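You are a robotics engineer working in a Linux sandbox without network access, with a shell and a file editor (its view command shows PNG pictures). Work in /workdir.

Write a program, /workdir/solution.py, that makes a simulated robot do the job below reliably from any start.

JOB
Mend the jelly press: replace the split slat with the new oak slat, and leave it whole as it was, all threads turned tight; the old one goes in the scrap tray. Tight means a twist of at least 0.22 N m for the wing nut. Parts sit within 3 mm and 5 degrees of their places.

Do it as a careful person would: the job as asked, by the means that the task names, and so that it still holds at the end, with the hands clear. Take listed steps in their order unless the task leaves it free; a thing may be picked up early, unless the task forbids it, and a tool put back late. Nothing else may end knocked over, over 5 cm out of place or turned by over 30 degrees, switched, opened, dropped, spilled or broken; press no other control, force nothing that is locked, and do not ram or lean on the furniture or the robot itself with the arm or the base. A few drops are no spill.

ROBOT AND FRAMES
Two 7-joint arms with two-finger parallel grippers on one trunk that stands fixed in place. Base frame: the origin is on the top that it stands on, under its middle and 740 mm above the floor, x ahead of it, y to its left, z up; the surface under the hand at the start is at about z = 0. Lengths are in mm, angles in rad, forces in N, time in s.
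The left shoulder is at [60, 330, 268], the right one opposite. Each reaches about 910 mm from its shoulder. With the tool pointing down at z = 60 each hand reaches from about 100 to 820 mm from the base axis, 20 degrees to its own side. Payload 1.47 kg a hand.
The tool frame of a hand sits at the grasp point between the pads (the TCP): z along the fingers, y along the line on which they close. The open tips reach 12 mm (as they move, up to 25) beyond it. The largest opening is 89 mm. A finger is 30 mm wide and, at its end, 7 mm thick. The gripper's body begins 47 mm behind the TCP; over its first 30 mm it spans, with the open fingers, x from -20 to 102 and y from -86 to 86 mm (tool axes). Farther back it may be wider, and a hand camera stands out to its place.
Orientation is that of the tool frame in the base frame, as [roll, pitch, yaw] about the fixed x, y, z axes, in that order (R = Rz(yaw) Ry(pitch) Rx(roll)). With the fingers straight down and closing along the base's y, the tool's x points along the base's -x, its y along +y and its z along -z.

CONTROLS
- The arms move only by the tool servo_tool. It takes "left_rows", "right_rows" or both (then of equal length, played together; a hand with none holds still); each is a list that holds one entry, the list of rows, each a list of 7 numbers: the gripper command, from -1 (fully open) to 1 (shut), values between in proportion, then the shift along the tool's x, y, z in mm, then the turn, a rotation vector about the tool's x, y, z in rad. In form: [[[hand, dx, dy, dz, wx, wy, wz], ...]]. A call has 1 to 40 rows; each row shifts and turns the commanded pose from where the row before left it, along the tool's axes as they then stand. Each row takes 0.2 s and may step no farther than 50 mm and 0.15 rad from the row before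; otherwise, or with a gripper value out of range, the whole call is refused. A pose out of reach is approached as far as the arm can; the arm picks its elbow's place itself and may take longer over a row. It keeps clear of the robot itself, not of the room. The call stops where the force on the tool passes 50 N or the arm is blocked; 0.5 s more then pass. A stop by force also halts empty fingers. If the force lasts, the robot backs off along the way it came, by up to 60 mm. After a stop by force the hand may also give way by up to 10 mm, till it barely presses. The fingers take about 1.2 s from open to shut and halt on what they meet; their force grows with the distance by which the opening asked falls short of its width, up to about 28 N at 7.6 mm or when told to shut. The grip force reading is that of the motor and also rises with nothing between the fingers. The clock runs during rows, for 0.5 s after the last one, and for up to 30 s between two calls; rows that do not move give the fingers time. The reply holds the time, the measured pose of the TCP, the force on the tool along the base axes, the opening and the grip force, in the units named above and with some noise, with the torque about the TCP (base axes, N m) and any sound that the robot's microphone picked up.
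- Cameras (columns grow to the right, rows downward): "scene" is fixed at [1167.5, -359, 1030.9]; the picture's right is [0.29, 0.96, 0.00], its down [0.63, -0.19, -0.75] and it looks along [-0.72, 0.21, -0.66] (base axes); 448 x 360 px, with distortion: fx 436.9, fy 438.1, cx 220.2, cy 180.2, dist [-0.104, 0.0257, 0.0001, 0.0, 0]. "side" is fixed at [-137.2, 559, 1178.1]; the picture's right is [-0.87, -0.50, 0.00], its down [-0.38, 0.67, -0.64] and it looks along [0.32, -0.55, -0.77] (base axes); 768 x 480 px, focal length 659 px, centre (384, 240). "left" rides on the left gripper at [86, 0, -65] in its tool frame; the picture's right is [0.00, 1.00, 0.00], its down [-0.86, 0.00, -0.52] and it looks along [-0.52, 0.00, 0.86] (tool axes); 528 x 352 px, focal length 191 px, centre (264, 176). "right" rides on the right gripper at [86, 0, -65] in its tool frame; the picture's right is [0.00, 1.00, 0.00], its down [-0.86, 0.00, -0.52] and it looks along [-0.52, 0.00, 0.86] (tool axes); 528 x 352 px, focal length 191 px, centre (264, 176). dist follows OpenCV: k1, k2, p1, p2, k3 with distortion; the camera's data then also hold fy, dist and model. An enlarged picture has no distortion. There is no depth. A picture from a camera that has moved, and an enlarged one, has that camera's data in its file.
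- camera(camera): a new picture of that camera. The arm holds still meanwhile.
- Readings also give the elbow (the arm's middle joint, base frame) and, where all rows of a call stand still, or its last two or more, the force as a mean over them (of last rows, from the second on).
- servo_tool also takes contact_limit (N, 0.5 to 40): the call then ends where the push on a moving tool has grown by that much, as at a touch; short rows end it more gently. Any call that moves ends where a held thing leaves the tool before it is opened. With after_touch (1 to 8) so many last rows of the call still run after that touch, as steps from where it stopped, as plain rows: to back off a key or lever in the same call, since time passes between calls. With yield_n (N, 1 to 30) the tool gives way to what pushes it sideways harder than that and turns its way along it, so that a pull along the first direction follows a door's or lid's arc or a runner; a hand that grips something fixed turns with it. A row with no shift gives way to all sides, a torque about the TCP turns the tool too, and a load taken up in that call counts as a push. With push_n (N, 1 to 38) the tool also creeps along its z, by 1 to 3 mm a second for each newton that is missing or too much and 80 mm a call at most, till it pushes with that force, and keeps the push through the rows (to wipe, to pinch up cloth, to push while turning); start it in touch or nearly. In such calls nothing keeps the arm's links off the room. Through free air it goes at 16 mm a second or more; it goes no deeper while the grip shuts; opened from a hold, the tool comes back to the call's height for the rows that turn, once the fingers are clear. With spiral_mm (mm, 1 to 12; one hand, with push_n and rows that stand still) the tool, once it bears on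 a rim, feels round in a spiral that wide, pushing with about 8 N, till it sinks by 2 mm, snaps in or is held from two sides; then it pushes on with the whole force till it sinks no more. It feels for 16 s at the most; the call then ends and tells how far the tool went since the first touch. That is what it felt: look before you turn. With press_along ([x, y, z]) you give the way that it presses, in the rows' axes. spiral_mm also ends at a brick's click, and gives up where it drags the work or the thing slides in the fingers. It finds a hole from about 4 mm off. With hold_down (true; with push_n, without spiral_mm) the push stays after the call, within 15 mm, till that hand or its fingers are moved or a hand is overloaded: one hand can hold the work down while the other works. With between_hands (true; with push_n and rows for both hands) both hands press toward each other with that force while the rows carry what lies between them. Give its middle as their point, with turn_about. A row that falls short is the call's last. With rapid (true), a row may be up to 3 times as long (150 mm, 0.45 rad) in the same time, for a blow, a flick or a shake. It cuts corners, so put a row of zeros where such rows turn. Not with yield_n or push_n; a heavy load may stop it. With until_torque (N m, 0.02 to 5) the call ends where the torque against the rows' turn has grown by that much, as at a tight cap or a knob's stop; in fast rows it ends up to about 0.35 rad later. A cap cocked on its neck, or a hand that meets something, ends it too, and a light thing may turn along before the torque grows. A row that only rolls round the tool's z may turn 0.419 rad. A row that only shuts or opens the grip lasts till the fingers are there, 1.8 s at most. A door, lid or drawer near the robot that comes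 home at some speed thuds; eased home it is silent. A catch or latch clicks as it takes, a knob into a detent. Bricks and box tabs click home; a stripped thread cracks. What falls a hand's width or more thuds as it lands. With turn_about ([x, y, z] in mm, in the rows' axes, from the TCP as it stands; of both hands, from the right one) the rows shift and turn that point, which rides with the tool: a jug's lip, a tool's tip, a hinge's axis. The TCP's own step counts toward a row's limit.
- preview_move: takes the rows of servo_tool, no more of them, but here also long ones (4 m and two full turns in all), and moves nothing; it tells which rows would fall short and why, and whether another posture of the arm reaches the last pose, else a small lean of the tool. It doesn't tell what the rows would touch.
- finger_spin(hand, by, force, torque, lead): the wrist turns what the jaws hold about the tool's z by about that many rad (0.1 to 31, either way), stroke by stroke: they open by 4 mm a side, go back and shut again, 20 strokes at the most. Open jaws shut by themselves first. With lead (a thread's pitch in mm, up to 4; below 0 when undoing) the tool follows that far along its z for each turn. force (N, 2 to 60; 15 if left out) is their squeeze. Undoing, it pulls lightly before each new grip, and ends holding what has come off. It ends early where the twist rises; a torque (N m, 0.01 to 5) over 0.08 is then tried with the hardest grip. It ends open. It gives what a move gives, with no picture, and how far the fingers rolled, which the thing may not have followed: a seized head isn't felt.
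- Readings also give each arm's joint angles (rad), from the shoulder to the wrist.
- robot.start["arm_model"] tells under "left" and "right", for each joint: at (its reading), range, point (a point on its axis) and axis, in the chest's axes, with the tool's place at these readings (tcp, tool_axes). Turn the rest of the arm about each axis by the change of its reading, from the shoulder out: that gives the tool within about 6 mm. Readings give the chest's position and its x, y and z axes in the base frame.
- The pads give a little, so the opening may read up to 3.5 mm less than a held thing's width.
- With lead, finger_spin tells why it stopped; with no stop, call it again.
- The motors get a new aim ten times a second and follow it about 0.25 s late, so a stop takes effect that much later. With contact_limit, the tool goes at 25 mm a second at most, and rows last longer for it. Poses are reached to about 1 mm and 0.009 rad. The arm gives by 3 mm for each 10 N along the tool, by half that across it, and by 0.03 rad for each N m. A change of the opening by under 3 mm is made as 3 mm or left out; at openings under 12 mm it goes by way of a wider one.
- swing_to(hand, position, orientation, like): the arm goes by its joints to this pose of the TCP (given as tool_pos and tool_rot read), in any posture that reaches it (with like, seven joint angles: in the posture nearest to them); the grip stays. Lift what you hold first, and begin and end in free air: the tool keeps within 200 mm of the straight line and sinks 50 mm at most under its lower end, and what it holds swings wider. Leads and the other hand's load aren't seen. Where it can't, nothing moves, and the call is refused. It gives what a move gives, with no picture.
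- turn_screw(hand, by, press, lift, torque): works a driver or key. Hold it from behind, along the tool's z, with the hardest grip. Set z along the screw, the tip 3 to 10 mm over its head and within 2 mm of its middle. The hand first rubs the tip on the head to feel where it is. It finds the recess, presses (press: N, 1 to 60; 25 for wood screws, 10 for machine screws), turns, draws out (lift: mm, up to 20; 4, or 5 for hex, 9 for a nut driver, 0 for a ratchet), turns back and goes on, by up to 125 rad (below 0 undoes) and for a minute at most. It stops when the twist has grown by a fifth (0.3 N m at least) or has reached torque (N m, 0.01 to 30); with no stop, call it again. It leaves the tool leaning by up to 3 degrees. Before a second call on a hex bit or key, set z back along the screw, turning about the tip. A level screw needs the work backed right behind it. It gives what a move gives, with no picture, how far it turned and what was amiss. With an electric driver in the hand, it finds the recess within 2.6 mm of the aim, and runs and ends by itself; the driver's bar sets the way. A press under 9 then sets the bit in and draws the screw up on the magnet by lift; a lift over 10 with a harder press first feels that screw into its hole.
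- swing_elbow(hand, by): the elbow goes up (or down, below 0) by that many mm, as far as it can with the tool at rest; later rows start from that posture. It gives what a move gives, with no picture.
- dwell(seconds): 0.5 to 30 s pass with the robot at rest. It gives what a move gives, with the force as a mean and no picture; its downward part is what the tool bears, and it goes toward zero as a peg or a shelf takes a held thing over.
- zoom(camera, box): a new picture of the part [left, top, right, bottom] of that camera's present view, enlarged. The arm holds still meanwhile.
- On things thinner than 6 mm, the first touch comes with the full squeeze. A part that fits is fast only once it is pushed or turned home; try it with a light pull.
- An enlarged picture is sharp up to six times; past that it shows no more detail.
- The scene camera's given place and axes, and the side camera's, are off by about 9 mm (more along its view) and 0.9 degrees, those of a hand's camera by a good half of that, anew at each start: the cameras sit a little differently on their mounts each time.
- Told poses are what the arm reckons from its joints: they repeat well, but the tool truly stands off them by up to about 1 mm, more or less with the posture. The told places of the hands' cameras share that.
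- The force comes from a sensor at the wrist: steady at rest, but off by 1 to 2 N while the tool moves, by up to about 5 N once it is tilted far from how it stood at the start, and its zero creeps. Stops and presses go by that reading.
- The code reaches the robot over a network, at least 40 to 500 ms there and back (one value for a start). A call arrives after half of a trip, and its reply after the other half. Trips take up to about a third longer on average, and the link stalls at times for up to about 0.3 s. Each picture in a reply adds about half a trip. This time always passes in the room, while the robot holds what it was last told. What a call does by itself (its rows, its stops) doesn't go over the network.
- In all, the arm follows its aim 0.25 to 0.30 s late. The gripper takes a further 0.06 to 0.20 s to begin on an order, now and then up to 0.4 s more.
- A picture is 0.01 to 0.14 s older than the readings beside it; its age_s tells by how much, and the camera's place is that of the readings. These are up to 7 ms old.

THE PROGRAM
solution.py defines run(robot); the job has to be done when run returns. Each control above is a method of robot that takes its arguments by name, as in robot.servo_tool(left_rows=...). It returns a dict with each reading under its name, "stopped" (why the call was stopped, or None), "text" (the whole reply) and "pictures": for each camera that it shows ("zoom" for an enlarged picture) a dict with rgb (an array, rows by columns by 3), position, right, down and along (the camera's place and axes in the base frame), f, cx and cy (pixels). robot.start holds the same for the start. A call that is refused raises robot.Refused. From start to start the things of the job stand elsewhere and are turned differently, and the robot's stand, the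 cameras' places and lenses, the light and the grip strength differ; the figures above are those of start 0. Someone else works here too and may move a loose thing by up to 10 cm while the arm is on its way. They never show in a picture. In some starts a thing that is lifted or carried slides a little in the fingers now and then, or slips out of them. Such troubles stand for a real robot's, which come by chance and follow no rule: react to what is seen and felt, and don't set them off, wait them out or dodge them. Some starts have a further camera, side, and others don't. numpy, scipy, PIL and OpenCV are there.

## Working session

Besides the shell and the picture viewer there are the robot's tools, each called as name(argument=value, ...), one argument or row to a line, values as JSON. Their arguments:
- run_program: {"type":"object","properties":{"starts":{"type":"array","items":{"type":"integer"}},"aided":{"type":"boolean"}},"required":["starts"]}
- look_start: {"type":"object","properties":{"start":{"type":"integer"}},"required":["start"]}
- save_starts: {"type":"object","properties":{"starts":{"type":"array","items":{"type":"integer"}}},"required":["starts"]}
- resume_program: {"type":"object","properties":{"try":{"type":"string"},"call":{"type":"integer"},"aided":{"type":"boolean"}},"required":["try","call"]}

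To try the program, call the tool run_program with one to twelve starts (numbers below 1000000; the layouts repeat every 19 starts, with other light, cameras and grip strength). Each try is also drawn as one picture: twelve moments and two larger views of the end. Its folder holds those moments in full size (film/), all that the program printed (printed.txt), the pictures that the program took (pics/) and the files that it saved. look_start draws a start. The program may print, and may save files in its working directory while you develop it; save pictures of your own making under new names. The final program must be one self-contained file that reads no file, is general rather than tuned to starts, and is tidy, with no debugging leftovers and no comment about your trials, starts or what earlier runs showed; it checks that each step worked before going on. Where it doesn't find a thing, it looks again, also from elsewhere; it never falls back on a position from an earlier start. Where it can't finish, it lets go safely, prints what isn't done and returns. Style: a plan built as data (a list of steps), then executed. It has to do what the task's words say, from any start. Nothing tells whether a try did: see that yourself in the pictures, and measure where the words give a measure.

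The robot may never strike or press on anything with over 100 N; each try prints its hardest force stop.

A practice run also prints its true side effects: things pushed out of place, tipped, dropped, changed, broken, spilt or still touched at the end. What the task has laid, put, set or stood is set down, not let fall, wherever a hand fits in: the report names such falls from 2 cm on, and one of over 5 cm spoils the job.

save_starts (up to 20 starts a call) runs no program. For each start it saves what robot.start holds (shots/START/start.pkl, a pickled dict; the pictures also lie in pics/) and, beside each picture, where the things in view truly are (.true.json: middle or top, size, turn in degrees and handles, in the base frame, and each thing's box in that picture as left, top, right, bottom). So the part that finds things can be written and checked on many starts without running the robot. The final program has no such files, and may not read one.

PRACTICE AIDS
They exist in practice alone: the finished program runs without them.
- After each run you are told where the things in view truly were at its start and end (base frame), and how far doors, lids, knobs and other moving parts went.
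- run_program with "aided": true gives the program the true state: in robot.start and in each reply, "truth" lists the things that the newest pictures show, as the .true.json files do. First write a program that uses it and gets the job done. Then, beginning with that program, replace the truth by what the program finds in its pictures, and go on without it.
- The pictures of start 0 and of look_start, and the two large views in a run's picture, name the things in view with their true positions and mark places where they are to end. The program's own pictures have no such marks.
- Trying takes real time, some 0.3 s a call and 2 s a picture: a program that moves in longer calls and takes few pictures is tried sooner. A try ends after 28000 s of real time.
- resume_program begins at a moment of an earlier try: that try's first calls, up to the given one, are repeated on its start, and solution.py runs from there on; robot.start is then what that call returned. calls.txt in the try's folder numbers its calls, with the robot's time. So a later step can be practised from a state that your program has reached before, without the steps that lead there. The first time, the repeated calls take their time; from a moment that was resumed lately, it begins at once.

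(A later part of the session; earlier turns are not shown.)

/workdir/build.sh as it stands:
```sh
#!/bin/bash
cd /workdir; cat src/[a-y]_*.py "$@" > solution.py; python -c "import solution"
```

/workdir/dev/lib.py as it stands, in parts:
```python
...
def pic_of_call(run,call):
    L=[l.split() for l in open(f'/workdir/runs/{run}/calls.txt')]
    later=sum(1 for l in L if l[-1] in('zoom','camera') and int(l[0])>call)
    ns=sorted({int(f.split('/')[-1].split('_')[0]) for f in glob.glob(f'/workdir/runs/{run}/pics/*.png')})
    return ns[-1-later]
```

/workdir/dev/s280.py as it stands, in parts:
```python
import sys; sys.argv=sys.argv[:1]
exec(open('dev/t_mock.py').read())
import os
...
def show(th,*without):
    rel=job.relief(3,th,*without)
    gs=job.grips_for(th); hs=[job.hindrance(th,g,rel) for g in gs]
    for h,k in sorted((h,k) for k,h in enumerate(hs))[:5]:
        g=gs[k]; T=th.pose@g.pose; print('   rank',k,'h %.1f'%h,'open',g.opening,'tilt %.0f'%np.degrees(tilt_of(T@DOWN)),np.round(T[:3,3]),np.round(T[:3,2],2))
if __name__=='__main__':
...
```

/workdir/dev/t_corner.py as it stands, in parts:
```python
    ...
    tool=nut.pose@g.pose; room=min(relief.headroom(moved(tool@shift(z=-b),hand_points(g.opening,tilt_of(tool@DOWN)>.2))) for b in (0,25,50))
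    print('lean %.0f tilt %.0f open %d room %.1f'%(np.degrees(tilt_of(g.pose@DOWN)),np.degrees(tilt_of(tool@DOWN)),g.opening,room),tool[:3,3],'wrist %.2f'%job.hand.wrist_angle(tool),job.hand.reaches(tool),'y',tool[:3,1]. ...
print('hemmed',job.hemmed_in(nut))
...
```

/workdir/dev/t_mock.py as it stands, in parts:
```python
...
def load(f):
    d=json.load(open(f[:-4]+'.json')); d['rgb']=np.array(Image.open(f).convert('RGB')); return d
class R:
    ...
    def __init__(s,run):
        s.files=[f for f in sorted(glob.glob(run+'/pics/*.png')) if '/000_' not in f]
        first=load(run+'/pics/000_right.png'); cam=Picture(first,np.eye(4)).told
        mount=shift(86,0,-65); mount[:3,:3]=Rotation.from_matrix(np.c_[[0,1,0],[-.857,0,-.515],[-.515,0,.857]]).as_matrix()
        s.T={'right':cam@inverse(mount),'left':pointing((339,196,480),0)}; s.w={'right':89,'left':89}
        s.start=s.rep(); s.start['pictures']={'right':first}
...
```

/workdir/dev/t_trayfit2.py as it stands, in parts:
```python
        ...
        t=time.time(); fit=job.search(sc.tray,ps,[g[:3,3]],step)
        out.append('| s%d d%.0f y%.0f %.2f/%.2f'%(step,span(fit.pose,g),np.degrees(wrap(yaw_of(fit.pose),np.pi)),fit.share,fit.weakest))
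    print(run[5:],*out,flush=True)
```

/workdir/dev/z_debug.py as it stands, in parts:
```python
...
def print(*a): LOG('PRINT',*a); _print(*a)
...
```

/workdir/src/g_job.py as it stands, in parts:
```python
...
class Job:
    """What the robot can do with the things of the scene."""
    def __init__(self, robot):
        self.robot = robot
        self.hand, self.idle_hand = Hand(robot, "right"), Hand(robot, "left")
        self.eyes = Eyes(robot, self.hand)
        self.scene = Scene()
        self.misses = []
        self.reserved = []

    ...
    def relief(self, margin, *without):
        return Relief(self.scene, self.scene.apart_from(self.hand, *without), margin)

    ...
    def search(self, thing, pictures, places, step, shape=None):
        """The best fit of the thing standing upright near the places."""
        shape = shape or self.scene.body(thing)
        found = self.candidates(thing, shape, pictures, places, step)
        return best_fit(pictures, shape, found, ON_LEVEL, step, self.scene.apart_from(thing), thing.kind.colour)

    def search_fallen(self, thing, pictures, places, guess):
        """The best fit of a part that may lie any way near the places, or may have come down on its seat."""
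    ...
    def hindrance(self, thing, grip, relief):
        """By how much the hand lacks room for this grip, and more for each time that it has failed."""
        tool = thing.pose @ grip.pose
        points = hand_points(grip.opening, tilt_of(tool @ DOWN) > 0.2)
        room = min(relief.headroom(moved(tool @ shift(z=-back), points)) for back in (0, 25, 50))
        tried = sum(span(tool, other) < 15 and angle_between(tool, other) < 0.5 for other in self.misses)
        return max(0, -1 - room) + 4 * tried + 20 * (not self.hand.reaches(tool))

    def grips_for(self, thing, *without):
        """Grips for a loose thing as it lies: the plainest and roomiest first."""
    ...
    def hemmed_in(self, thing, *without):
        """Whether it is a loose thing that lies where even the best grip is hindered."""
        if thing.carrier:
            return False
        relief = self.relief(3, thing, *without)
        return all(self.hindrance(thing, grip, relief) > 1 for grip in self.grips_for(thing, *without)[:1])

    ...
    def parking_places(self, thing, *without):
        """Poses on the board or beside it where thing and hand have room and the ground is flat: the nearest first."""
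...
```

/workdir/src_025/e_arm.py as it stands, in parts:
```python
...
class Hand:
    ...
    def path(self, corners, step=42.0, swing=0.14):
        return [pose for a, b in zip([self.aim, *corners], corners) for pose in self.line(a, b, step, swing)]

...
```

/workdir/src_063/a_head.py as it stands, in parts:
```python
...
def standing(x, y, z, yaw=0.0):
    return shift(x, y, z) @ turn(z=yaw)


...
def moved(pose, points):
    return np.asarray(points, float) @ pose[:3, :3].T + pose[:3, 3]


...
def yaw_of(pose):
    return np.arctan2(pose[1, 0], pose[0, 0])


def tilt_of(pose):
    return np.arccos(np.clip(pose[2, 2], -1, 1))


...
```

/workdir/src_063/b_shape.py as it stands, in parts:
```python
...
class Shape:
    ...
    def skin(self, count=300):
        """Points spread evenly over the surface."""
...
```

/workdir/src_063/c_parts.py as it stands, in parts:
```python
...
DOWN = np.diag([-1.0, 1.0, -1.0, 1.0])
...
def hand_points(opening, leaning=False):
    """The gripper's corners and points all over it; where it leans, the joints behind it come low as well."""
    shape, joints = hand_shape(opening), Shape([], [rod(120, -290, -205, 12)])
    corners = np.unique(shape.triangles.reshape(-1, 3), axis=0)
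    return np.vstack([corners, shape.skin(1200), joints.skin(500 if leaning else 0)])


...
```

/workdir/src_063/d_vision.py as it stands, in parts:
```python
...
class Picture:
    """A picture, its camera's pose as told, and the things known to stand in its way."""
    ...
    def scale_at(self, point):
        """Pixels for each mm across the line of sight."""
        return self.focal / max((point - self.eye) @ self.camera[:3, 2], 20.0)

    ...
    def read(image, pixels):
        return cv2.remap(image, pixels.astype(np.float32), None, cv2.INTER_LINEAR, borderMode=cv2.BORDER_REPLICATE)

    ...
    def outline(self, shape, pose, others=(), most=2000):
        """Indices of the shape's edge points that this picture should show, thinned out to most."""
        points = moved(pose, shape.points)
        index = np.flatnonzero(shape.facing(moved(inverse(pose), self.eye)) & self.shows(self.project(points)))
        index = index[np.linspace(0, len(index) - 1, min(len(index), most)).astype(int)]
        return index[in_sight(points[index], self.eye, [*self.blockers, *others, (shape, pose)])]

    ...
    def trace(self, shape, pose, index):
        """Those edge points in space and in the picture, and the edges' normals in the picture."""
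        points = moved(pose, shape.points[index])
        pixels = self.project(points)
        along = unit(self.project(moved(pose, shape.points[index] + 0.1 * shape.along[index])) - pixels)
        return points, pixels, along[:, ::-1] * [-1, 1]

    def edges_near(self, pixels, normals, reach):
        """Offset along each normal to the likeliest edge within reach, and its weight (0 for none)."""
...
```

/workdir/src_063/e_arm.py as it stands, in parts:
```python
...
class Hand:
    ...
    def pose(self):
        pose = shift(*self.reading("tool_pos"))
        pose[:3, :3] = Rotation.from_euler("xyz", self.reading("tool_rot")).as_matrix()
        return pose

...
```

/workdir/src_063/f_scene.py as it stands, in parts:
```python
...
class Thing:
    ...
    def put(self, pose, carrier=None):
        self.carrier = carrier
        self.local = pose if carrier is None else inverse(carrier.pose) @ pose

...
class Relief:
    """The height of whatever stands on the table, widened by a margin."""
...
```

View /tmp/m.png

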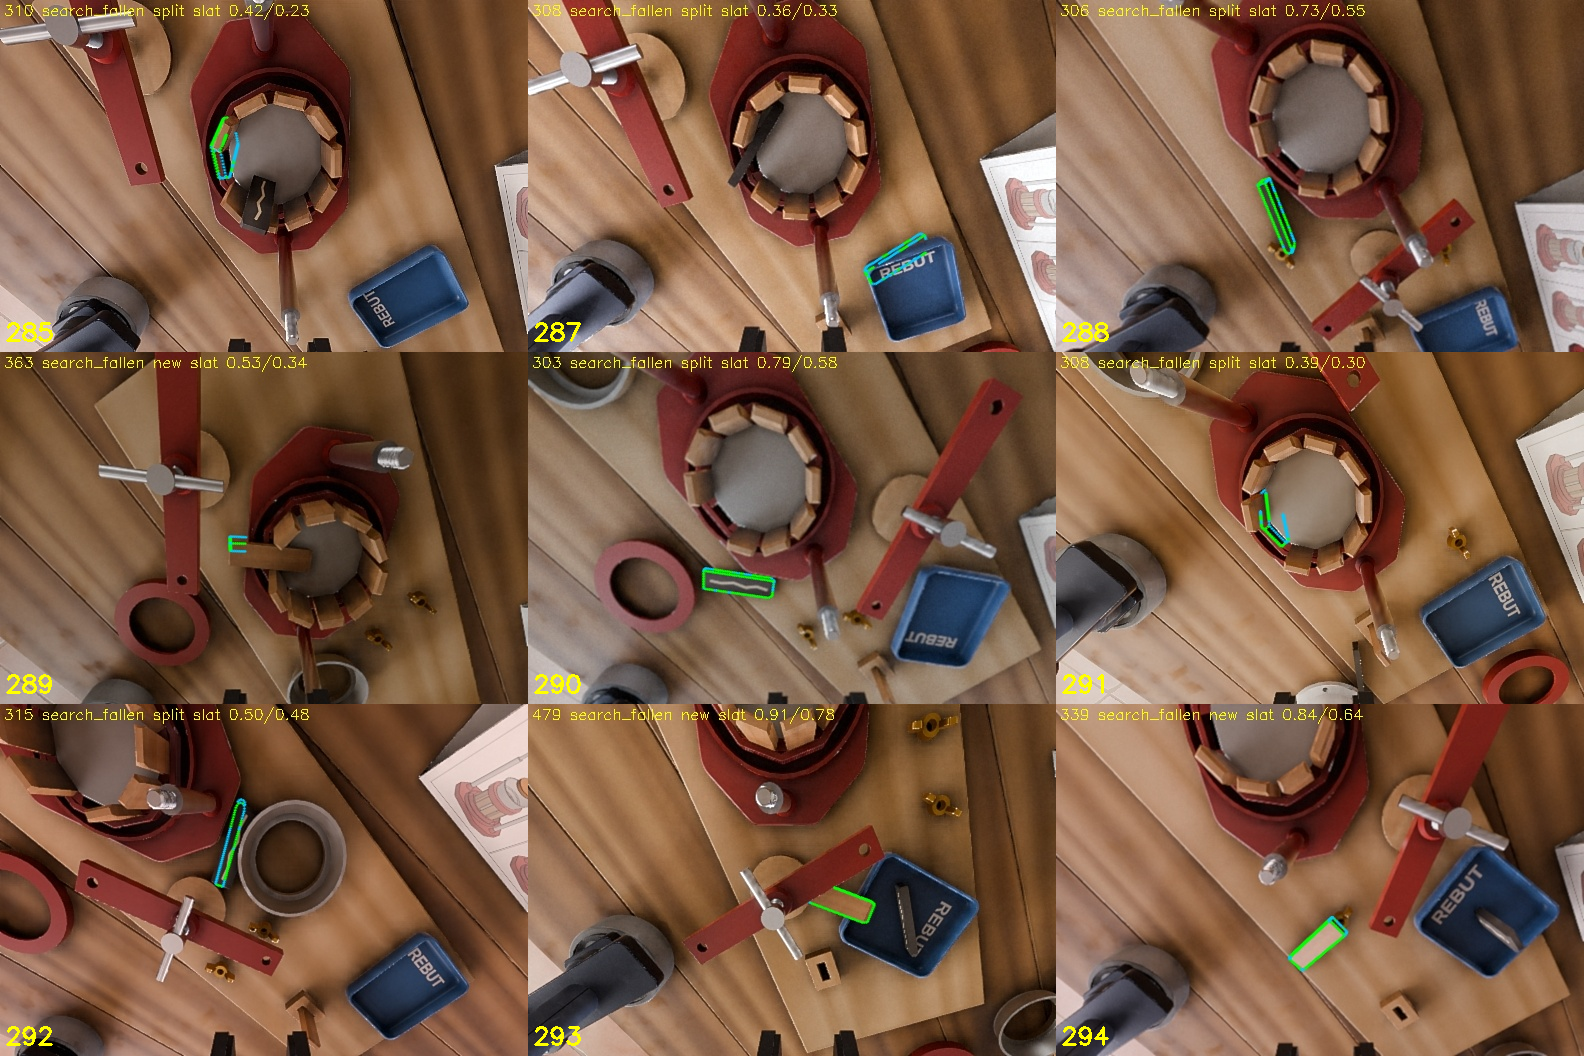

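```bash
cd /workdir && sed -n '/^ 310 FIT/,/^ 385 /p' runs/065_start288/log.txt | cut -c1-175 | grep -v "fit_near \(press\|scrap\|slat holder\|yoke\|collar\|hoop\|new\)" | tail -42 | cut -c1-175 | awk 'NR<8 || NR>30'; echo ======290; grep -n -B7 'PRINT split slat: the arm was held' runs/065_start290/log.txt | cut -c1-230; echo =====293;  grep -n -B7 'PRINT new slat: the arm was held' runs/065_start293/log.txt | cut -c1-230
```

```text
 344    t599 n4 g1.00 [359.5 186.6  61.5] J [ 0.36  0.83  0.86  1.65 -0.71  0.99  0.15] F [0.4, -0.2, -0.6] Tz 0.01 w 38.2 {'contact_limit': 8}  
 345    t603 n18 g1.00 [359.2 187.2  40.5] J [ 0.38  0.87  0.83  1.65 -0.73  0.96  0.16] F [0.6, 0.2, 0.0] Tz -0.01 w 38.2 {'contact_limit': 3.0} stopped in row 17 (right hand
 346    t604 n5 g1.00 [359.2 187.2  40.5] J [ 0.38  0.87  0.83  1.65 -0.73  0.96  0.16] F [0.5, 0.3, 0.1] Tz -0.01 w 38.2 {'contact_limit': 3.0} stopped in row 3 (right hand):
 347    t606 n1 g0.01 [359.2 187.2  40.5] J [ 0.38  0.87  0.83  1.65 -0.73  0.96  0.16] F [0.5, 0.0, -0.3] Tz -0.01 w 44.3   
 348    t607 n1 g-0.12 [359.2 187.2  40.5] J [ 0.38  0.87  0.83  1.65 -0.73  0.96  0.16] F [0.4, 0.0, -0.2] Tz -0.01 w 49.7   
 349    t608 n3 g-0.12 [360.4 186.1  70.3] J [ 0.36  0.81  0.86  1.65 -0.69  1.    0.14] F [0.6, -0.2, -0.3] Tz -0.02 w 49.7   
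 350    t609 n1 g-0.12 [360.1 186.4  90.3] J [ 0.35  0.78  0.88  1.64 -0.66  1.04  0.13] F [0.8, -0.2, 0.1] Tz 0.0 w 49.7   
 374    t649 n24 g0.55 [179.8   4.6 172.4] J [ 0.83 -0.33  0.38  2.51  0.13  0.96 -0.25] F [0.1, 0.0, -0.3] Tz 0.0 w 20.2   
 375    t654 n18 g0.55 [179.9   3.7  84.2] J [ 0.81 -0.12  0.43  2.62  0.07  0.65 -0.19] F [0.5, -0.2, -0.3] Tz 0.0 w 20.2 {'contact_limit': 8}  
 376 FIT fit_near split slat 0.82/0.62 90 col 0.93 [194.49  72.16  22.82] y-85.60 t89.60 d [ 0.23  0.35 -0.57] 0.0s
 377    t655 n1 g0.55 [181.3   3.9  63.2] J [ 0.8  -0.05  0.43  2.64  0.04  0.56 -0.17] F [0.3, -0.1, -0.2] Tz -0.02 w 20.2   
 378    t656 n1 g0.55 [180.    2.6  62.9] J [ 0.8  -0.06  0.43  2.65  0.04  0.55 -0.17] F [0.4, -0.3, -0.3] Tz -0.01 w 20.2   
 379    t656 n1 g0.55 [180.1   2.8  64. ] J [ 0.8  -0.07  0.43  2.65  0.04  0.55 -0.17] F [0.4, -0.3, -0.4] Tz -0.01 w 20.2   
 380    t659 n9 g0.55 [180.6   2.9  38.7] J [ 0.79  0.03  0.43  2.66 -0.04  0.46 -0.11] F [0.5, -0.4, -0.3] Tz 0.0 w 20.2 {'contact_limit': 5}  
 381    t660 n1 g1.00 [180.6   3.   38.8] J [ 0.79  0.03  0.43  2.66 -0.04  0.46 -0.11] F [0.6, -0.2, -0.2] Tz 0.0 w 7.9   
 382    t662 n7 g1.00 [180.8   2.8  67.3] J [ 0.8  -0.08  0.44  2.65  0.05  0.56 -0.18] F [0.4, -0.2, -0.3] Tz -0.01 w 7.9 {'contact_limit': 15}  
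 382 PRINT split slat: there was no room for the split slat
 383    t668 n7 g1.00 [181.2   1.9 329.5] J [ 0.81 -0.45  0.33  2.15  0.14  1.42 -0.28] F [0.2, -0.1, -0.1] Tz -0.02 w 7.9   
 384    t670 n7 g1.00 [277.3  90.8 300.1] J [ 0.71 -0.02  0.38  1.85  0.01  1.31 -0.01] F [0.1, -0.3, -0.5] Tz -0.01 w 7.9   
======290
356- 343 FIT search_fallen split slat 0.89/0.73 299 col 1.00 [231.56  42.23  17.91] y43.76 t90.30 d [-12.71  28.35   2.3 ] 7.3s
357- 344    preview every row is in reach
358- 345    t647 n1 g0.26 [257.3  16.1 220.3] J [ 0.7  -0.24  0.33  2.31  0.09  1.06 -1.08] F [-0.3, -0.1, 0.1] Tz -0.03 w 32.8   
359- 346    t650 n8 g0.26 [265.1   8.8 177.6] J [ 0.72 -0.07  0.47  2.27 -0.34  1.13 -0.97] F [0.0, 0.0, -0.1] Tz -0.02 w 32.8   
360- 347    t655 n22 g0.26 [265.3   9.   71. ] J [ 0.72  0.16  0.46  2.36 -0.55  0.88 -0.75] F [0.0, 0.3, 1.6] Tz -0.02 w 33.2 {'contact_limit': 8}  
361- 348 FIT fit_near split slat 0.83/0.62 119 col 1.00 [232.88  41.24  17.02] y-136.21 t90.60 d [ 1.32 -0.98 -0.89] 0.1s
362- 349    t656 n1 g0.26 [270.   11.1  67. ] J [ 0.72  0.15  0.45  2.39 -0.59  0.82 -0.72] F [-3.7, 1.1, 17.2] Tz 0.19 w 34.4   
363: 349 PRINT split slat: the arm was held up on its way
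=====293
776- 735    preview every row is in reach
777- 736    t1231 n15 g0.26 [241.5 -19.2  85.6] J [ 1.11 -0.15 -0.18  2.7   0.6   0.55 -1.74] F [-0.2, -0.2, -0.1] Tz 0.02 w 33.2   
778- 737    t1232 n4 g0.26 [241.3 -15.8  69.5] J [ 1.13 -0.08 -0.17  2.7   0.68  0.5  -1.79] F [-0.4, 0.2, -0.4] Tz 0.03 w 33.2 {'contact_limit': 8}  
779- 738 FIT fit_near new slat 0.87/0.80 99 col 0.97 [198.02  48.78  16.98] y-146.65 t90.37 d [ 0.44 -0.89  0.18] 0.0s
780- 739    t1234 n1 g0.26 [240.8 -12.8  64.1] J [ 1.13 -0.05 -0.18  2.68  0.72  0.5  -1.83] F [-3.5, -4.1, 19.3] Tz 0.04 w 34.8   
781- 740    t1235 n1 g0.26 [238.8 -13.3  62.6] J [ 1.13 -0.04 -0.18  2.67  0.71  0.52 -1.83] F [-10.8, -8.5, 40.6] Tz 0.13 w 35.5   
782- 741    t1236 n1 g0.26 [240.9 -11.9  64. ] J [ 1.13 -0.04 -0.18  2.67  0.72  0.52 -1.83] F [-1.2, -0.9, 2.3] Tz -0.01 w 40.0  stopped in row 1 (right hand): the force on the tool passed its limit at 58 N (the reading ['stops s
783: 741 PRINT new slat: the arm was held up on its way
```

```bash
cd /workdir && sed -n 95,263p src/d_vision.py
```

```text
        xx, yy, xy = (np.sum(a * b, 2) for a, b in ((dx, dx), (dy, dy), (dx, dy)))
        power, direction = xx + yy, np.arctan2(2 * xy, xx - yy)
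        strength = power / (power + (2.5 * self.faint) ** 2)
        disc = cv2.getStructuringElement(cv2.MORPH_ELLIPSE, (2 * slack + 1,) * 2)
        maps = [cv2.dilate(strength * np.maximum(np.cos(direction - k * np.pi / 4), 0) ** 2, disc) for k in range(8)]
        maps = np.float32([cv2.GaussianBlur(layer, (0, 0), 0.4 + 0.4 * slack) for layer in maps])
        return maps - 0.8 * maps.mean(0)


# Of count edge points that should show, share were seen; of those that run the worst-seen way, weakest were.
Fit = namedtuple("Fit", "pose share weakest count")
# A play tells how far a thing may be off: along x, y, z and about them.
ON_LEVEL = (20, 20, 1e-3, 1e-5, 1e-5, 0.3)
NEARLY_LEVEL = (20, 20, 0.7, 0.003, 0.003, 0.3)
LYING = (20, 20, 2, 0.05, 0.05, 0.3)
IN_SEAT = (1, 1, 1, 0.02, 0.02, 0.3)
FREE = (20, 20, 20, 0.3, 0.3, 0.3)
MOUNT_PLAY = (5, 5, 5, 0.01, 0.01, 0.01)


def edge_equations(picture, shape, pose, index, reach):
    """Edge offsets in mm, their weights, and their slopes by the thing's pose and by the camera's."""
    points, pixels, normals = picture.trace(shape, pose, index)
    scale = picture.scale_at(points.mean(0))
    reach = max(reach * scale, 1.5)
    offset, weight = picture.edges_near(pixels, normals, reach)
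    local = moved(inverse(picture.camera), points)
    slope = np.c_[normals, -np.sum(normals * local[:, :2], 1) / local[:, 2]] * picture.focal / local[:, 2:] / scale
    in_space = slope @ picture.camera[:3, :3].T
    by_pose = np.c_[in_space, np.cross(points - pose[:3, 3], in_space)]
    by_camera = -np.c_[slope, np.cross(local, slope)]
    noise = max(0.2, 0.5 / scale) * np.sqrt(max(1, len(index) / 100))
    return offset / scale, weight / (1 + (3 * offset / reach) ** 2) / noise ** 2, by_pose, by_camera


def adjust(pictures, things, plays, reaches, others=(), calibrate=False):
    """Move the (shape, pose) things, each within its play, till their edges lie on the pictures' edges.

    With calibrate the camera's mount is adjusted as well. Returns the poses and the mount.
    """
    poses = [pose for _, pose in things]
    mount = inverse(pictures[0].told) @ pictures[0].camera
    stiffness = 1 / np.concatenate([*plays, MOUNT_PLAY if calibrate else [1e-9] * 6]) ** 2
    total = np.zeros(len(stiffness))
    for stage, reach in enumerate(reaches):
        if stage % 2 == 0:
            placed = [(shape, pose) for (shape, _), pose in zip(things, poses)]
            seen = [(picture, k, picture.outline(*placed[k], [*placed[:k], *placed[k + 1:], *others]))
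                    for picture in pictures for k in range(len(things))]
        for _ in range(3):
            normal, gradient = np.diag(stiffness), -stiffness * total
            for picture, k, index in seen:
                if len(index):
                    offset, weight, *slopes = edge_equations(picture, things[k][0], poses[k], index, reach)
                    slopes, columns = np.hstack(slopes), np.r_[6 * k:6 * k + 6, -6:0]
                    normal[np.ix_(columns, columns)] += (slopes.T * weight) @ slopes
                    gradient[columns] += slopes.T @ (weight * offset)
            step = np.linalg.solve(normal, gradient)
            total += step
            for k, change in enumerate(step[:-6].reshape(-1, 6)):
                origin = poses[k][:3, 3]
                poses[k] = shift(*(origin + change[:3])) @ turn(*change[3:]) @ shift(*-origin) @ poses[k]
            if calibrate:
                mount = mount @ shift(*step[-6:-3]) @ turn(*step[-3:])
                for picture in pictures:
                    picture.camera = picture.told @ mount
    return poses, mount


def reconcile(pictures, fits, points, guess):
    """One upright pose near the guess, and the camera's mount, that explain the pose fitted to each picture."""
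    def unpack(values):
        return guess @ standing(*values[:2], 0, values[2]), shift(*values[3:6]) @ turn(*values[6:])

    def misses(values):
        pose, mount = unpack(values)
        apart = [moved(inverse(picture.told @ mount) @ pose, points) - moved(inverse(picture.camera) @ fit, points)
                 for picture, fit in zip(pictures, fits)]
        return np.r_[np.ravel(apart), values[3:] / MOUNT_PLAY]

    return unpack(least_squares(misses, np.zeros(9), loss="soft_l1", x_scale="jac").x)


def rarity(normals):
    """A matrix that weighs edges by how few others run their way."""
    return np.linalg.inv(normals.T @ normals + np.eye(2))


def judge(pictures, shape, pose, others=()):
    """How well the shape's visible edge points lie on edges in the pictures."""
    hits = weakest = count = 0
    for picture in pictures:
        index = picture.outline(shape, pose, others)
        if len(index):
            points, pixels, normals = picture.trace(shape, pose, index)
            reach = max(0.4 * picture.scale_at(points.mean(0)), 1.0)
            seen = normals[picture.edges_near(pixels, normals, reach)[1] > 0]
            hits += len(seen)
            weakest += len(index) * np.linalg.eigvals(rarity(normals) @ seen.T @ seen).real.min()
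            count += len(index)
    return Fit(pose, hits / (count + 10), weakest / (count + 10), count)


def refine(pictures, shape, pose, play, others=(), reaches=(2.5, 1.5, 0.8, 0.5)):
    return judge(pictures, shape, adjust(pictures, [(shape, pose)], [play], reaches, others)[0][0], others)


def colour_share(pictures, shape, pose, colour, others=(), offsets=np.zeros((1, 3)), count=300):
    """For each of the offsets, the share of the shape's visible surface that would have that colour."""
    matches = np.hstack([picture.sample(picture.mask(colour), picture.surface(shape, pose, others, count), offsets)
                         for picture in pictures])
    return matches.sum(1) / max(matches.shape[1], 1)


def scan(pictures, shape, poses, places, step, colour=None):
    """(score, pose) for each of the poses shifted to the best of the places, judged by edges within half a step."""
    found = []
    for pose in poses:
        offsets = places[colour_share(pictures, shape, pose, colour, (), places, 80) > 0.2] if colour else places
        if not len(offsets):
            continue
        score, count = np.zeros(len(offsets)), 0
        for picture in pictures:
            index = picture.outline(shape, pose, most=250)
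            if len(index):
                points, _, normals = picture.trace(shape, pose, index)
                way = np.round(np.arctan2(normals[:, 1], normals[:, 0]) * 8 / np.pi).astype(int) % 8
                edges = picture.edge_map(round(0.4 * step * picture.scale_at(pose[:3, 3])))
                weights = np.sum(normals @ rarity(normals) * normals, 1) * len(index) / 2
                score += picture.sample(edges, points, offsets, way) @ weights
                count += len(index)
        found.append((score.max() / (count + 20), shift(*offsets[np.argmax(score)]) @ pose))
    return found


def distinct(found, shape, step, most):
    """The best of the (score, pose) finds, without those that nearly repeat a better one."""
    kept, edges = [], cKDTree(shape.points)
    for score, pose in sorted(found, key=lambda find: -find[0]):
        if len(kept) < most and all(edges.query(moved(inverse(other) @ pose, shape.points[::5]))[0].mean() > 0.6 * step
                                    for _, other in kept):
            kept.append((score, pose))
    return kept


def best_fit(pictures, shape, found, play, step, others=(), colour=None, tries=6):
    """Refine the likeliest of the (score, pose) finds and return the best fit. A doubtful one needs the colour."""
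    fits = [Fit(np.eye(4), 0.0, 0.0, 0)]
    for _, pose in distinct(found, shape, step, tries):
        fit = refine(pictures, shape, pose, play, others, (step, 0.6 * step, 1.5, 1.0, 0.6, 0.5))
        if colour is None or fit.weakest > 0.6 or colour_share(pictures, shape, fit.pose, colour, others)[0] > 0.3:
            fits.append(fit)
    return max(fits, key=lambda fit: fit.share + fit.weakest)


def grid(half, step):
    """Level offsets that cover an oblong with these half sides."""
    lines = [np.arange(-np.ceil(side / step - 0.5), np.ceil(side / step - 0.5) + 1) * step
             for side in np.broadcast_to(half, 2)]
    return np.array([(x, y, 0.0) for x in lines[0] for y in lines[1]])


def turns(points, step, sweep):
    """Turns about the vertical over the sweep, so close that none of the points moves much over a step."""
    radius = np.linalg.norm(points[:, :2], axis=1).max()
    count = 2 * int(sweep * radius / (2.6 * step)) + 1
    return [turn(z=sweep * (k - count // 2) / count) for k in range(count)]
```

```bash
cd /workdir && ./build.sh && cat > dev/off.py <<'EOF'
import sys; _argv=sys.argv; sys.argv=sys.argv[:1]
exec(open('dev/t_mock.py').read())
import os,re
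np.set_printoptions(precision=2,suppress=True,linewidth=200)
KINDS={k:v for k,v in vars(S).items() if isinstance(v,Kind)}
class U(pickle.Unpickler):
    def persistent_load(s,p): return None if p=='robot' else getattr(S,p[2:]) if p[:2]=='C:' else KINDS[p]
def state(run,step):
    run='runs/'+run; job=Job(R(run)); i,n,d,_=U(open(glob.glob(run+'/state_%02d_*.pkl'%step)[0],'rb')).load()
    job.scene=d['scene']; job.eyes.mount=d['eyes'].mount; job.idle_hand.aim=d['idle_hand'].aim
    for t in job.scene.things:
        if t.kind.grips: t.grip=t.kind.grips[0]
    calls=[int(l.split()[0]) for l in open(run+'/calls.txt') if l.split() and l.split()[-1] in ('zoom','camera')]
    files=[f for f in sorted(glob.glob(run+'/pics/*.png'),key=lambda f:int(os.path.basename(f).split('_')[0])) if '/000_' not in f]
    job.files=dict(zip(calls,files)); job.pic=lambda c:Picture(load(job.files[c]),job.eyes.mount)
    return job
def draw(pics,shape,pose,others=()):
    out=[]
    for p in pics:
        im=np.clip(p.rgb,0,255).astype(np.uint8).copy(); idx=p.outline(shape,pose,others,700)
        if len(idx):
            pts,px,nr=p.trace(shape,pose,idx); w=p.edges_near(px,nr,max(.4*p.scale_at(pts.mean(0)),1))[1]
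            for q,ww in zip(px,w): cv2.circle(im,tuple(np.round(q*16).astype(int)),12,(0,255,0) if ww else (0,200,255),-1,cv2.LINE_AA,4)
        out.append(cv2.resize(im[...,::-1],(528,352)))
    return out
def show(job,th,*without,n=4):
    rel=job.relief(3,th,*without)
    for g in job.grips_for(th,*without)[:n]:
        T=th.pose@g.pose; print('    h %.1f'%job.hindrance(th,g,rel),'open',g.opening,'tilt %.0f'%np.degrees(tilt_of(T@DOWN)),'lean %.0f'%np.degrees(tilt_of(g.pose@DOWN)),'rest',tilt_of(g.rest).round(1),np.round(T[:3,3]),np.round(T[:3,2],2))
EOF
cat > /tmp/o1.py <<'EOF'
exec(open('dev/off.py').read())
for run,step,cs,near in (('065_start288',9,(308,310),(186,32)),('065_start294',10,(341,343),(214,-71)),('065_start290',9,(305,307),(244,32)),('065_start292',9,(317,319),(374,-32)),('065_start293',10,(481,483),None)):
    job=state(run,step); sc=job.scene; th=sc.split_slat if step==9 else sc.new_slat
    if near is None: near=[float(x) for x in re.search(r' 483 +mid \[(.*)\]',open('runs/'+run+'/log.txt').read()).group(1).split()][:2]
    th.put(standing(*near,12)); pics=[job.pic(c) for c in cs]
    f=job.search_fallen(th,pics,[np.r_[near,12.]],th.pose); th.put(f.pose); print(run,'%.2f/%.2f'%(f.share,f.weakest),th.middle,f.pose[:3,2])
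    pickle.dump(f.pose,open('/tmp/%s.pose'%run,'wb'))
    show(job,th)
    for o in [*sc.nuts,*sc.big_parts]:
        print('   without',o.name,o.pose[:2,3],job.hemmed_in(th,o),'itself',job.hemmed_in(o))
    print('   without all'); show(job,th,*sc.nuts,*sc.big_parts,n=2)
    for g in job.grips_for(th)[:3]:
        th.grip=g; print('   places',len(list(itertools.islice(job.parking_places(th),10))))
EOF
time python /tmp/o1.py
```

```text
065_start288 0.84/0.56 [186.21  32.63  24.19] [-0.2  -0.98  0.02]
    h 17.1 open 20 tilt 1 lean 90 rest 1.6 [180.   3.  41.] [ 0.   -0.02 -1.  ]
    h 27.3 open 20 tilt 23 lean 112 rest 1.6 [181.   8.  43.] [-0.07 -0.39 -0.92]
    h 33.4 open 20 tilt 23 lean 112 rest 1.6 [181.   8.  43.] [-0.07 -0.39 -0.92]
    h 37.2 open 20 tilt 1 lean 90 rest 1.6 [180.   3.  41.] [ 0.   -0.02 -1.  ]
   without first wing nut [166.51  -6.6 ] False itself False
   without second wing nut [336.04 -91.06] True itself True
   without yoke [264.4  -66.38] True itself False
   without collar [ 339.6  -413.88] True itself False
   without hoop [310.44 272.84] True itself False
   without all
    h 0.0 open 20 tilt 1 lean 90 rest 1.6 [180.   3.  41.] [ 0.   -0.02 -1.  ]
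    h 20.0 open 20 tilt 1 lean 90 rest 1.6 [180.   3.  41.] [ 0.   -0.02 -1.  ]
   places 0
   places 0
   places 0
065_start294 0.78/0.55 [214.97 -71.31  29.58] [0.89 0.24 0.38]
    h 0.0 open 33 tilt 28 lean 40 rest 0.0 [244. -64.  53.] [-0.45 -0.13 -0.89]
    h 0.0 open 33 tilt 13 lean 55 rest 0.0 [240. -65.  54.] [-0.21 -0.07 -0.98]
    h 0.0 open 33 tilt 13 lean 55 rest 0.0 [240. -65.  54.] [-0.21 -0.07 -0.98]
    h 0.0 open 33 tilt 2 lean 70 rest 0.0 [236. -66.  55.] [ 0.04 -0.   -1.  ]
   without first wing nut [250.69 232.03] False itself False
   without second wing nut [252.25 -66.51] False itself True
   without yoke [367.89 -22.24] False itself False
   without collar [ 340.28 -397.96] False itself False
   without hoop [ 224.98 -468.29] False itself False
   without all
    h 0.0 open 33 tilt 28 lean 40 rest 0.0 [244. -64.  53.] [-0.45 -0.13 -0.89]
    h 0.0 open 33 tilt 28 lean 40 rest 0.0 [244. -64.  53.] [-0.45 -0.13 -0.89]
   places 10
   places 10
   places 10
065_start290 0.92/0.79 [244.31  32.5   15.88] [ 0.69 -0.73  0.01]
    h 14.1 open 33 tilt 0 lean 90 rest 1.6 [261.  15.  39.] [ 0.01 -0.   -1.  ]
    h 16.7 open 33 tilt 22 lean 112 rest 1.6 [257.  19.  43.] [ 0.27 -0.27 -0.92]
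    h 16.7 open 33 tilt 22 lean 112 rest 1.6 [257.  19.  43.] [ 0.27 -0.27 -0.92]
    h 22.8 open 33 tilt 0 lean 90 rest 1.6 [261.  15.  39.] [ 0.01 -0.   -1.  ]
   without first wing nut [268.98 -68.05] True itself False
   without second wing nut [330.16 -87.08] True itself False
   without yoke [434.78 -10.89] True itself False
   without collar [285.87 269.54] True itself False
   without hoop [150.33  93.84] True itself False
   without all
    h 14.1 open 33 tilt 0 lean 90 rest 1.6 [261.  15.  39.] [ 0.01 -0.   -1.  ]
    h 16.7 open 33 tilt 22 lean 112 rest 1.6 [257.  19.  43.] [ 0.27 -0.27 -0.92]
   places 10
   places 10
   places 10
065_start292 0.84/0.67 [374.65 -32.89  16.32] [0.97 0.26 0.02]
    h 179.9 open 33 tilt 34 lean 55 rest 0.0 [406. -24.  43.] [-0.54 -0.15 -0.83]
    h 179.9 open 33 tilt 34 lean 55 rest 0.0 [406. -24.  43.] [-0.54 -0.15 -0.83]
    h 175.1 open 33 tilt 23 lean 112 rest 1.6 [392. -28.  43.] [ 0.38  0.1  -0.92]
    h 180.4 open 33 tilt 49 lean 40 rest 0.0 [409. -23.  42.] [-0.73 -0.2  -0.66]
   without first wing nut [ 325.91 -111.76] True itself True
   without second wing nut [ 252.53 -102.18] True itself True
   without yoke [298.68 -35.6 ] True itself False
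   without collar [402.09 -84.02] True itself False
   without hoop [169.38 124.07] True itself False
   without all
    h 179.9 open 33 tilt 34 lean 55 rest 0.0 [406. -24.  43.] [-0.54 -0.15 -0.83]
    h 179.9 open 33 tilt 34 lean 55 rest 0.0 [406. -24.  43.] [-0.54 -0.15 -0.83]
   places 10
   places 10
   places 10
065_start293 0.95/0.86 [250.2  -52.15  35.93] [ 0.67 -0.7   0.24]
    h 4.3 open 33 tilt 21 lean 55 rest 0.0 [271. -73.  57.] [-0.27  0.24 -0.93]
    h 5.7 open 33 tilt 21 lean 55 rest 0.0 [271. -73.  57.] [-0.27  0.24 -0.93]
    h 10.3 open 33 tilt 6 lean 70 rest 0.0 [268. -70.  58.] [-0.1   0.05 -0.99]
    h 10.4 open 33 tilt 6 lean 70 rest 0.0 [268. -70.  58.] [-0.1   0.05 -0.99]
   without first wing nut [384.12  35.02] True itself False
   without second wing nut [374.5  -25.32] True itself False
   without yoke [204.53 -19.07] True itself False
   without collar [ 412.6 -331.7] True itself False
   without hoop [ 275.84 -371.61] True itself False
   without all
    h 4.3 open 33 tilt 21 lean 55 rest 0.0 [271. -73.  57.] [-0.27  0.24 -0.93]
    h 4.6 open 33 tilt 6 lean 70 rest 0.0 [268. -70.  58.] [-0.1   0.05 -0.99]
   places 10
   places 10
   places 10
real	0m48.938s
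user	0m49.628s
sys	0m0.593s
```

```bash
cd /workdir && sed -n '/^ 343 FIT/,/PRINT/p' runs/065_start294/log.txt | cut -c1-230 | awk 'NR<16 || NR%8==0'; cat > /tmp/o2.py <<'EOF'
exec(open('dev/off.py').read())
run='065_start288'; job=state(run,9); sc=job.scene; th=sc.split_slat; th.put(pickle.load(open('/tmp/%s.pose'%run,'rb')))
for t in sc.loose: print(t.name,t.pose[:3,3])
print('board',sc.board.pose[:3,3],np.degrees(yaw_of(sc.board.pose)),sc.base.pose[:3,3])
th.grip=g=job.grips_for(th)[0]; print(g.rest,g.rest@g.pose,g.rest@g.then.pose,sep='\n')
o=moved(g.rest,th.kind.shape.skin(200)); print(o.min(0),o.max(0))
e=job.at_ease; job.at_ease=lambda *a:True; print('no ease',[p[:3,3] for p in itertools.islice(job.parking_places(th),5)]); job.at_ease=e
a=Relief.admits; Relief.admits=lambda *a:True; print('no admit',[p[:3,3] for p in itertools.islice(job.parking_places(th),5)]); Relief.admits=a
H=moved(g.rest@g.then.pose,hand_points(20,True)); print(H[H[:,2]<60].min(0),H[H[:,2]<60].max(0),H[H[:,2]<22].min(0),H[H[:,2]<22].max(0))
EOF
python /tmp/o2.py; grep -n "def resting" -A8 src/b_shape.py
```

```text
 343 FIT search_fallen new slat 0.83/0.63 299 col 0.99 [250.46 -61.88  44.73] y-75.41 t112.39 d [ -2.6  -24.08  32.73] 2.8s
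 344    t671 n9 g0.55 [296.1 106.7 299.3] J [ 0.68  0.07  0.41  1.76 -0.03  1.32  0.02] F [0.0, 0.7, -0.2] Tz 0.02 w 20.1   
 345 FIT fit_near press 0.65/0.63 1461 col 0.66 [296.53 105.82  12.67] y-113.25 t0.09 d [0.04 0.18 0.02] 0.2s
 346    t674 n11 g0.55 [ 384.5 -144.4  300.6] J [ 0.44 -0.36  0.07  2.19  0.02  1.31 -0.02] F [-0.1, 0.5, -0.2] Tz 0.01 w 20.1   
 347 FIT fit_near scrap tray 0.51/0.44 440 col 0.88 [ 384.32 -144.29   10.81] y-66.87 t0.49 d [-0.12  0.31  0.2 ] 0.1s
 347 FIT fit_near scrap tray 0.50/0.45 440 col 0.90 [ 384.43 -144.2    11.  ] y-67.01 t0.45 d [-0.01  0.39  0.38] 0.2s
 348    t678 n7 g0.55 [ 254.4 -207.1  299.8] J [ 0.47 -0.89  0.06  2.53  0.04  1.5  -0.07] F [-0.2, 0.7, 0.0] Tz 0.01 w 20.1   
 349 FIT fit_near slat holder 0.80/0.69 130 col 0.97 [ 251.75 -208.4    12.7 ] y-84.99 t0.26 d [-0.08  0.17  0.57] 0.0s
 350    t681 n10 g0.55 [367.2 -22.  299.4] J [ 0.53 -0.15  0.24  2.    0.04  1.29 -0.03] F [-0.1, 0.2, -0.1] Tz 0.01 w 20.1   
 351 FIT fit_near yoke 0.82/0.80 380 col 0.55 [367.72 -22.05  11.46] y-142.97 t0.10 d [-0.17  0.19  0.04] 0.1s
 352    t686 n15 g0.55 [ 340.7 -398.1  301.2] J [ 0.06 -0.68 -0.21  2.4  -0.14  1.41  0.15] F [0.1, 0.5, 0.0] Tz 0.02 w 20.1   
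 353 FIT fit_near collar 0.88/0.84 333 col 0.87 [ 340.49 -397.86    0.06] y-112.92 t0.15 d [ 0.21  0.1  -0.16] 0.1s
 354    t689 n7 g0.55 [ 237.1 -477.7  301.2] J [-0.2  -0.95 -0.31  2.52 -0.25  1.54  0.32] F [0.0, 0.4, -0.2] Tz 0.02 w 20.1   
 355 FIT fit_near hoop 0.83/0.79 217 col 0.94 [ 225.13 -468.32    0.19] y6.60 t0.08 d [ 0.15 -0.03 -0.06] 0.0s
 356    t696 n31 g0.55 [287.  232.2 298.9] J [ 0.77  0.55  0.64  1.18 -0.32  1.51  0.17] F [0.0, 0.4, -0.3] Tz 0.02 w 20.1   
 357 FIT fit_near first wing nut 0.72/0.65 201 col 0.81 [250.75 231.86  11.18] y-93.92 t0.15 d [ 0.06 -0.17 -0.13] 0.1s
 365    t713 n1 g0.26 [192.5 -76.5  78.5] J [ 1.02 -0.34  0.08  2.87  0.02  0.62 -2.32] F [0.0, 0.6, -0.1] Tz 0.02 w 32.9   
scrap tray [ 319.62 -220.45   12.  ]
slat holder [ 206.63 -158.37   12.  ]
new slat [ 206.63 -158.37   12.  ]
split slat [194.26  71.81  23.39]
yoke [264.4  -66.38  11.9 ]
collar [ 339.6  -413.88    0.24]
hoop [310.44 272.84  13.78]
first wing nut [166.51  -6.6   11.36]
second wing nut [336.04 -91.06  11.3 ]
board [264.06  41.97   0.  ] -89.59866664626779 [276.19  90.95  12.46]
[[ -0.   0.   1. -40.]
 [ -0.  -1.   0.  -0.]
 [  1.  -0.   0.  11.]
 [  0.   0.   0.   1.]]
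[[-1. -0.  0. 31.]
 [-0.  1.  0.  0.]
 [-0.  0. -1. 27.]
 [ 0.  0.  0.  1.]]
[[-0.71 -0.   -0.71 42.31]
 [-0.    1.    0.    0.  ]
 [ 0.71  0.   -0.71 22.31]
 [ 0.    0.    0.    1.  ]]
[-40.  -4.   0.] [40.  4. 22.]
no ease [array([273.37, 426.04,   0.  ]), array([321.37, 426.38,   0.  ]), array([237.21, 449.79,   0.  ]), array([272.87, 498.04,   0.  ]), array([201.12, 461.54,   0.  ])]
no admit [array([192.07,  41.46,  12.  ]), array([192.07,  41.46,  12.  ]), array([192.07,  41.46,  12.  ]), array([192.07,  41.46,  12.  ]), array([204.4 ,  -6.45,  12.  ])]
[ 13.33 -62.    -6.67] [154.26  62.    59.79] [ 13.33 -38.    -6.67] [62.98 38.   21.93]
86:    def resting(self, attitude):
87-        """The pose in which it lies on the ground over the origin, turned like attitude."""
88-        pose = turn(*rotvec(attitude)) @ shift(*-self.middle)
89-        return raised(pose, -moved(pose, self.triangles)[..., 2].min())
90-
91-    def around(self, point, radius):
92-        """The same shape, with only those edge points that lie near the point."""
93-        part, near = copy.copy(self), np.linalg.norm(self.points - point, axis=1) < radius
94-        for name in ("points", "along", "left", "right", "sharp"):
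```

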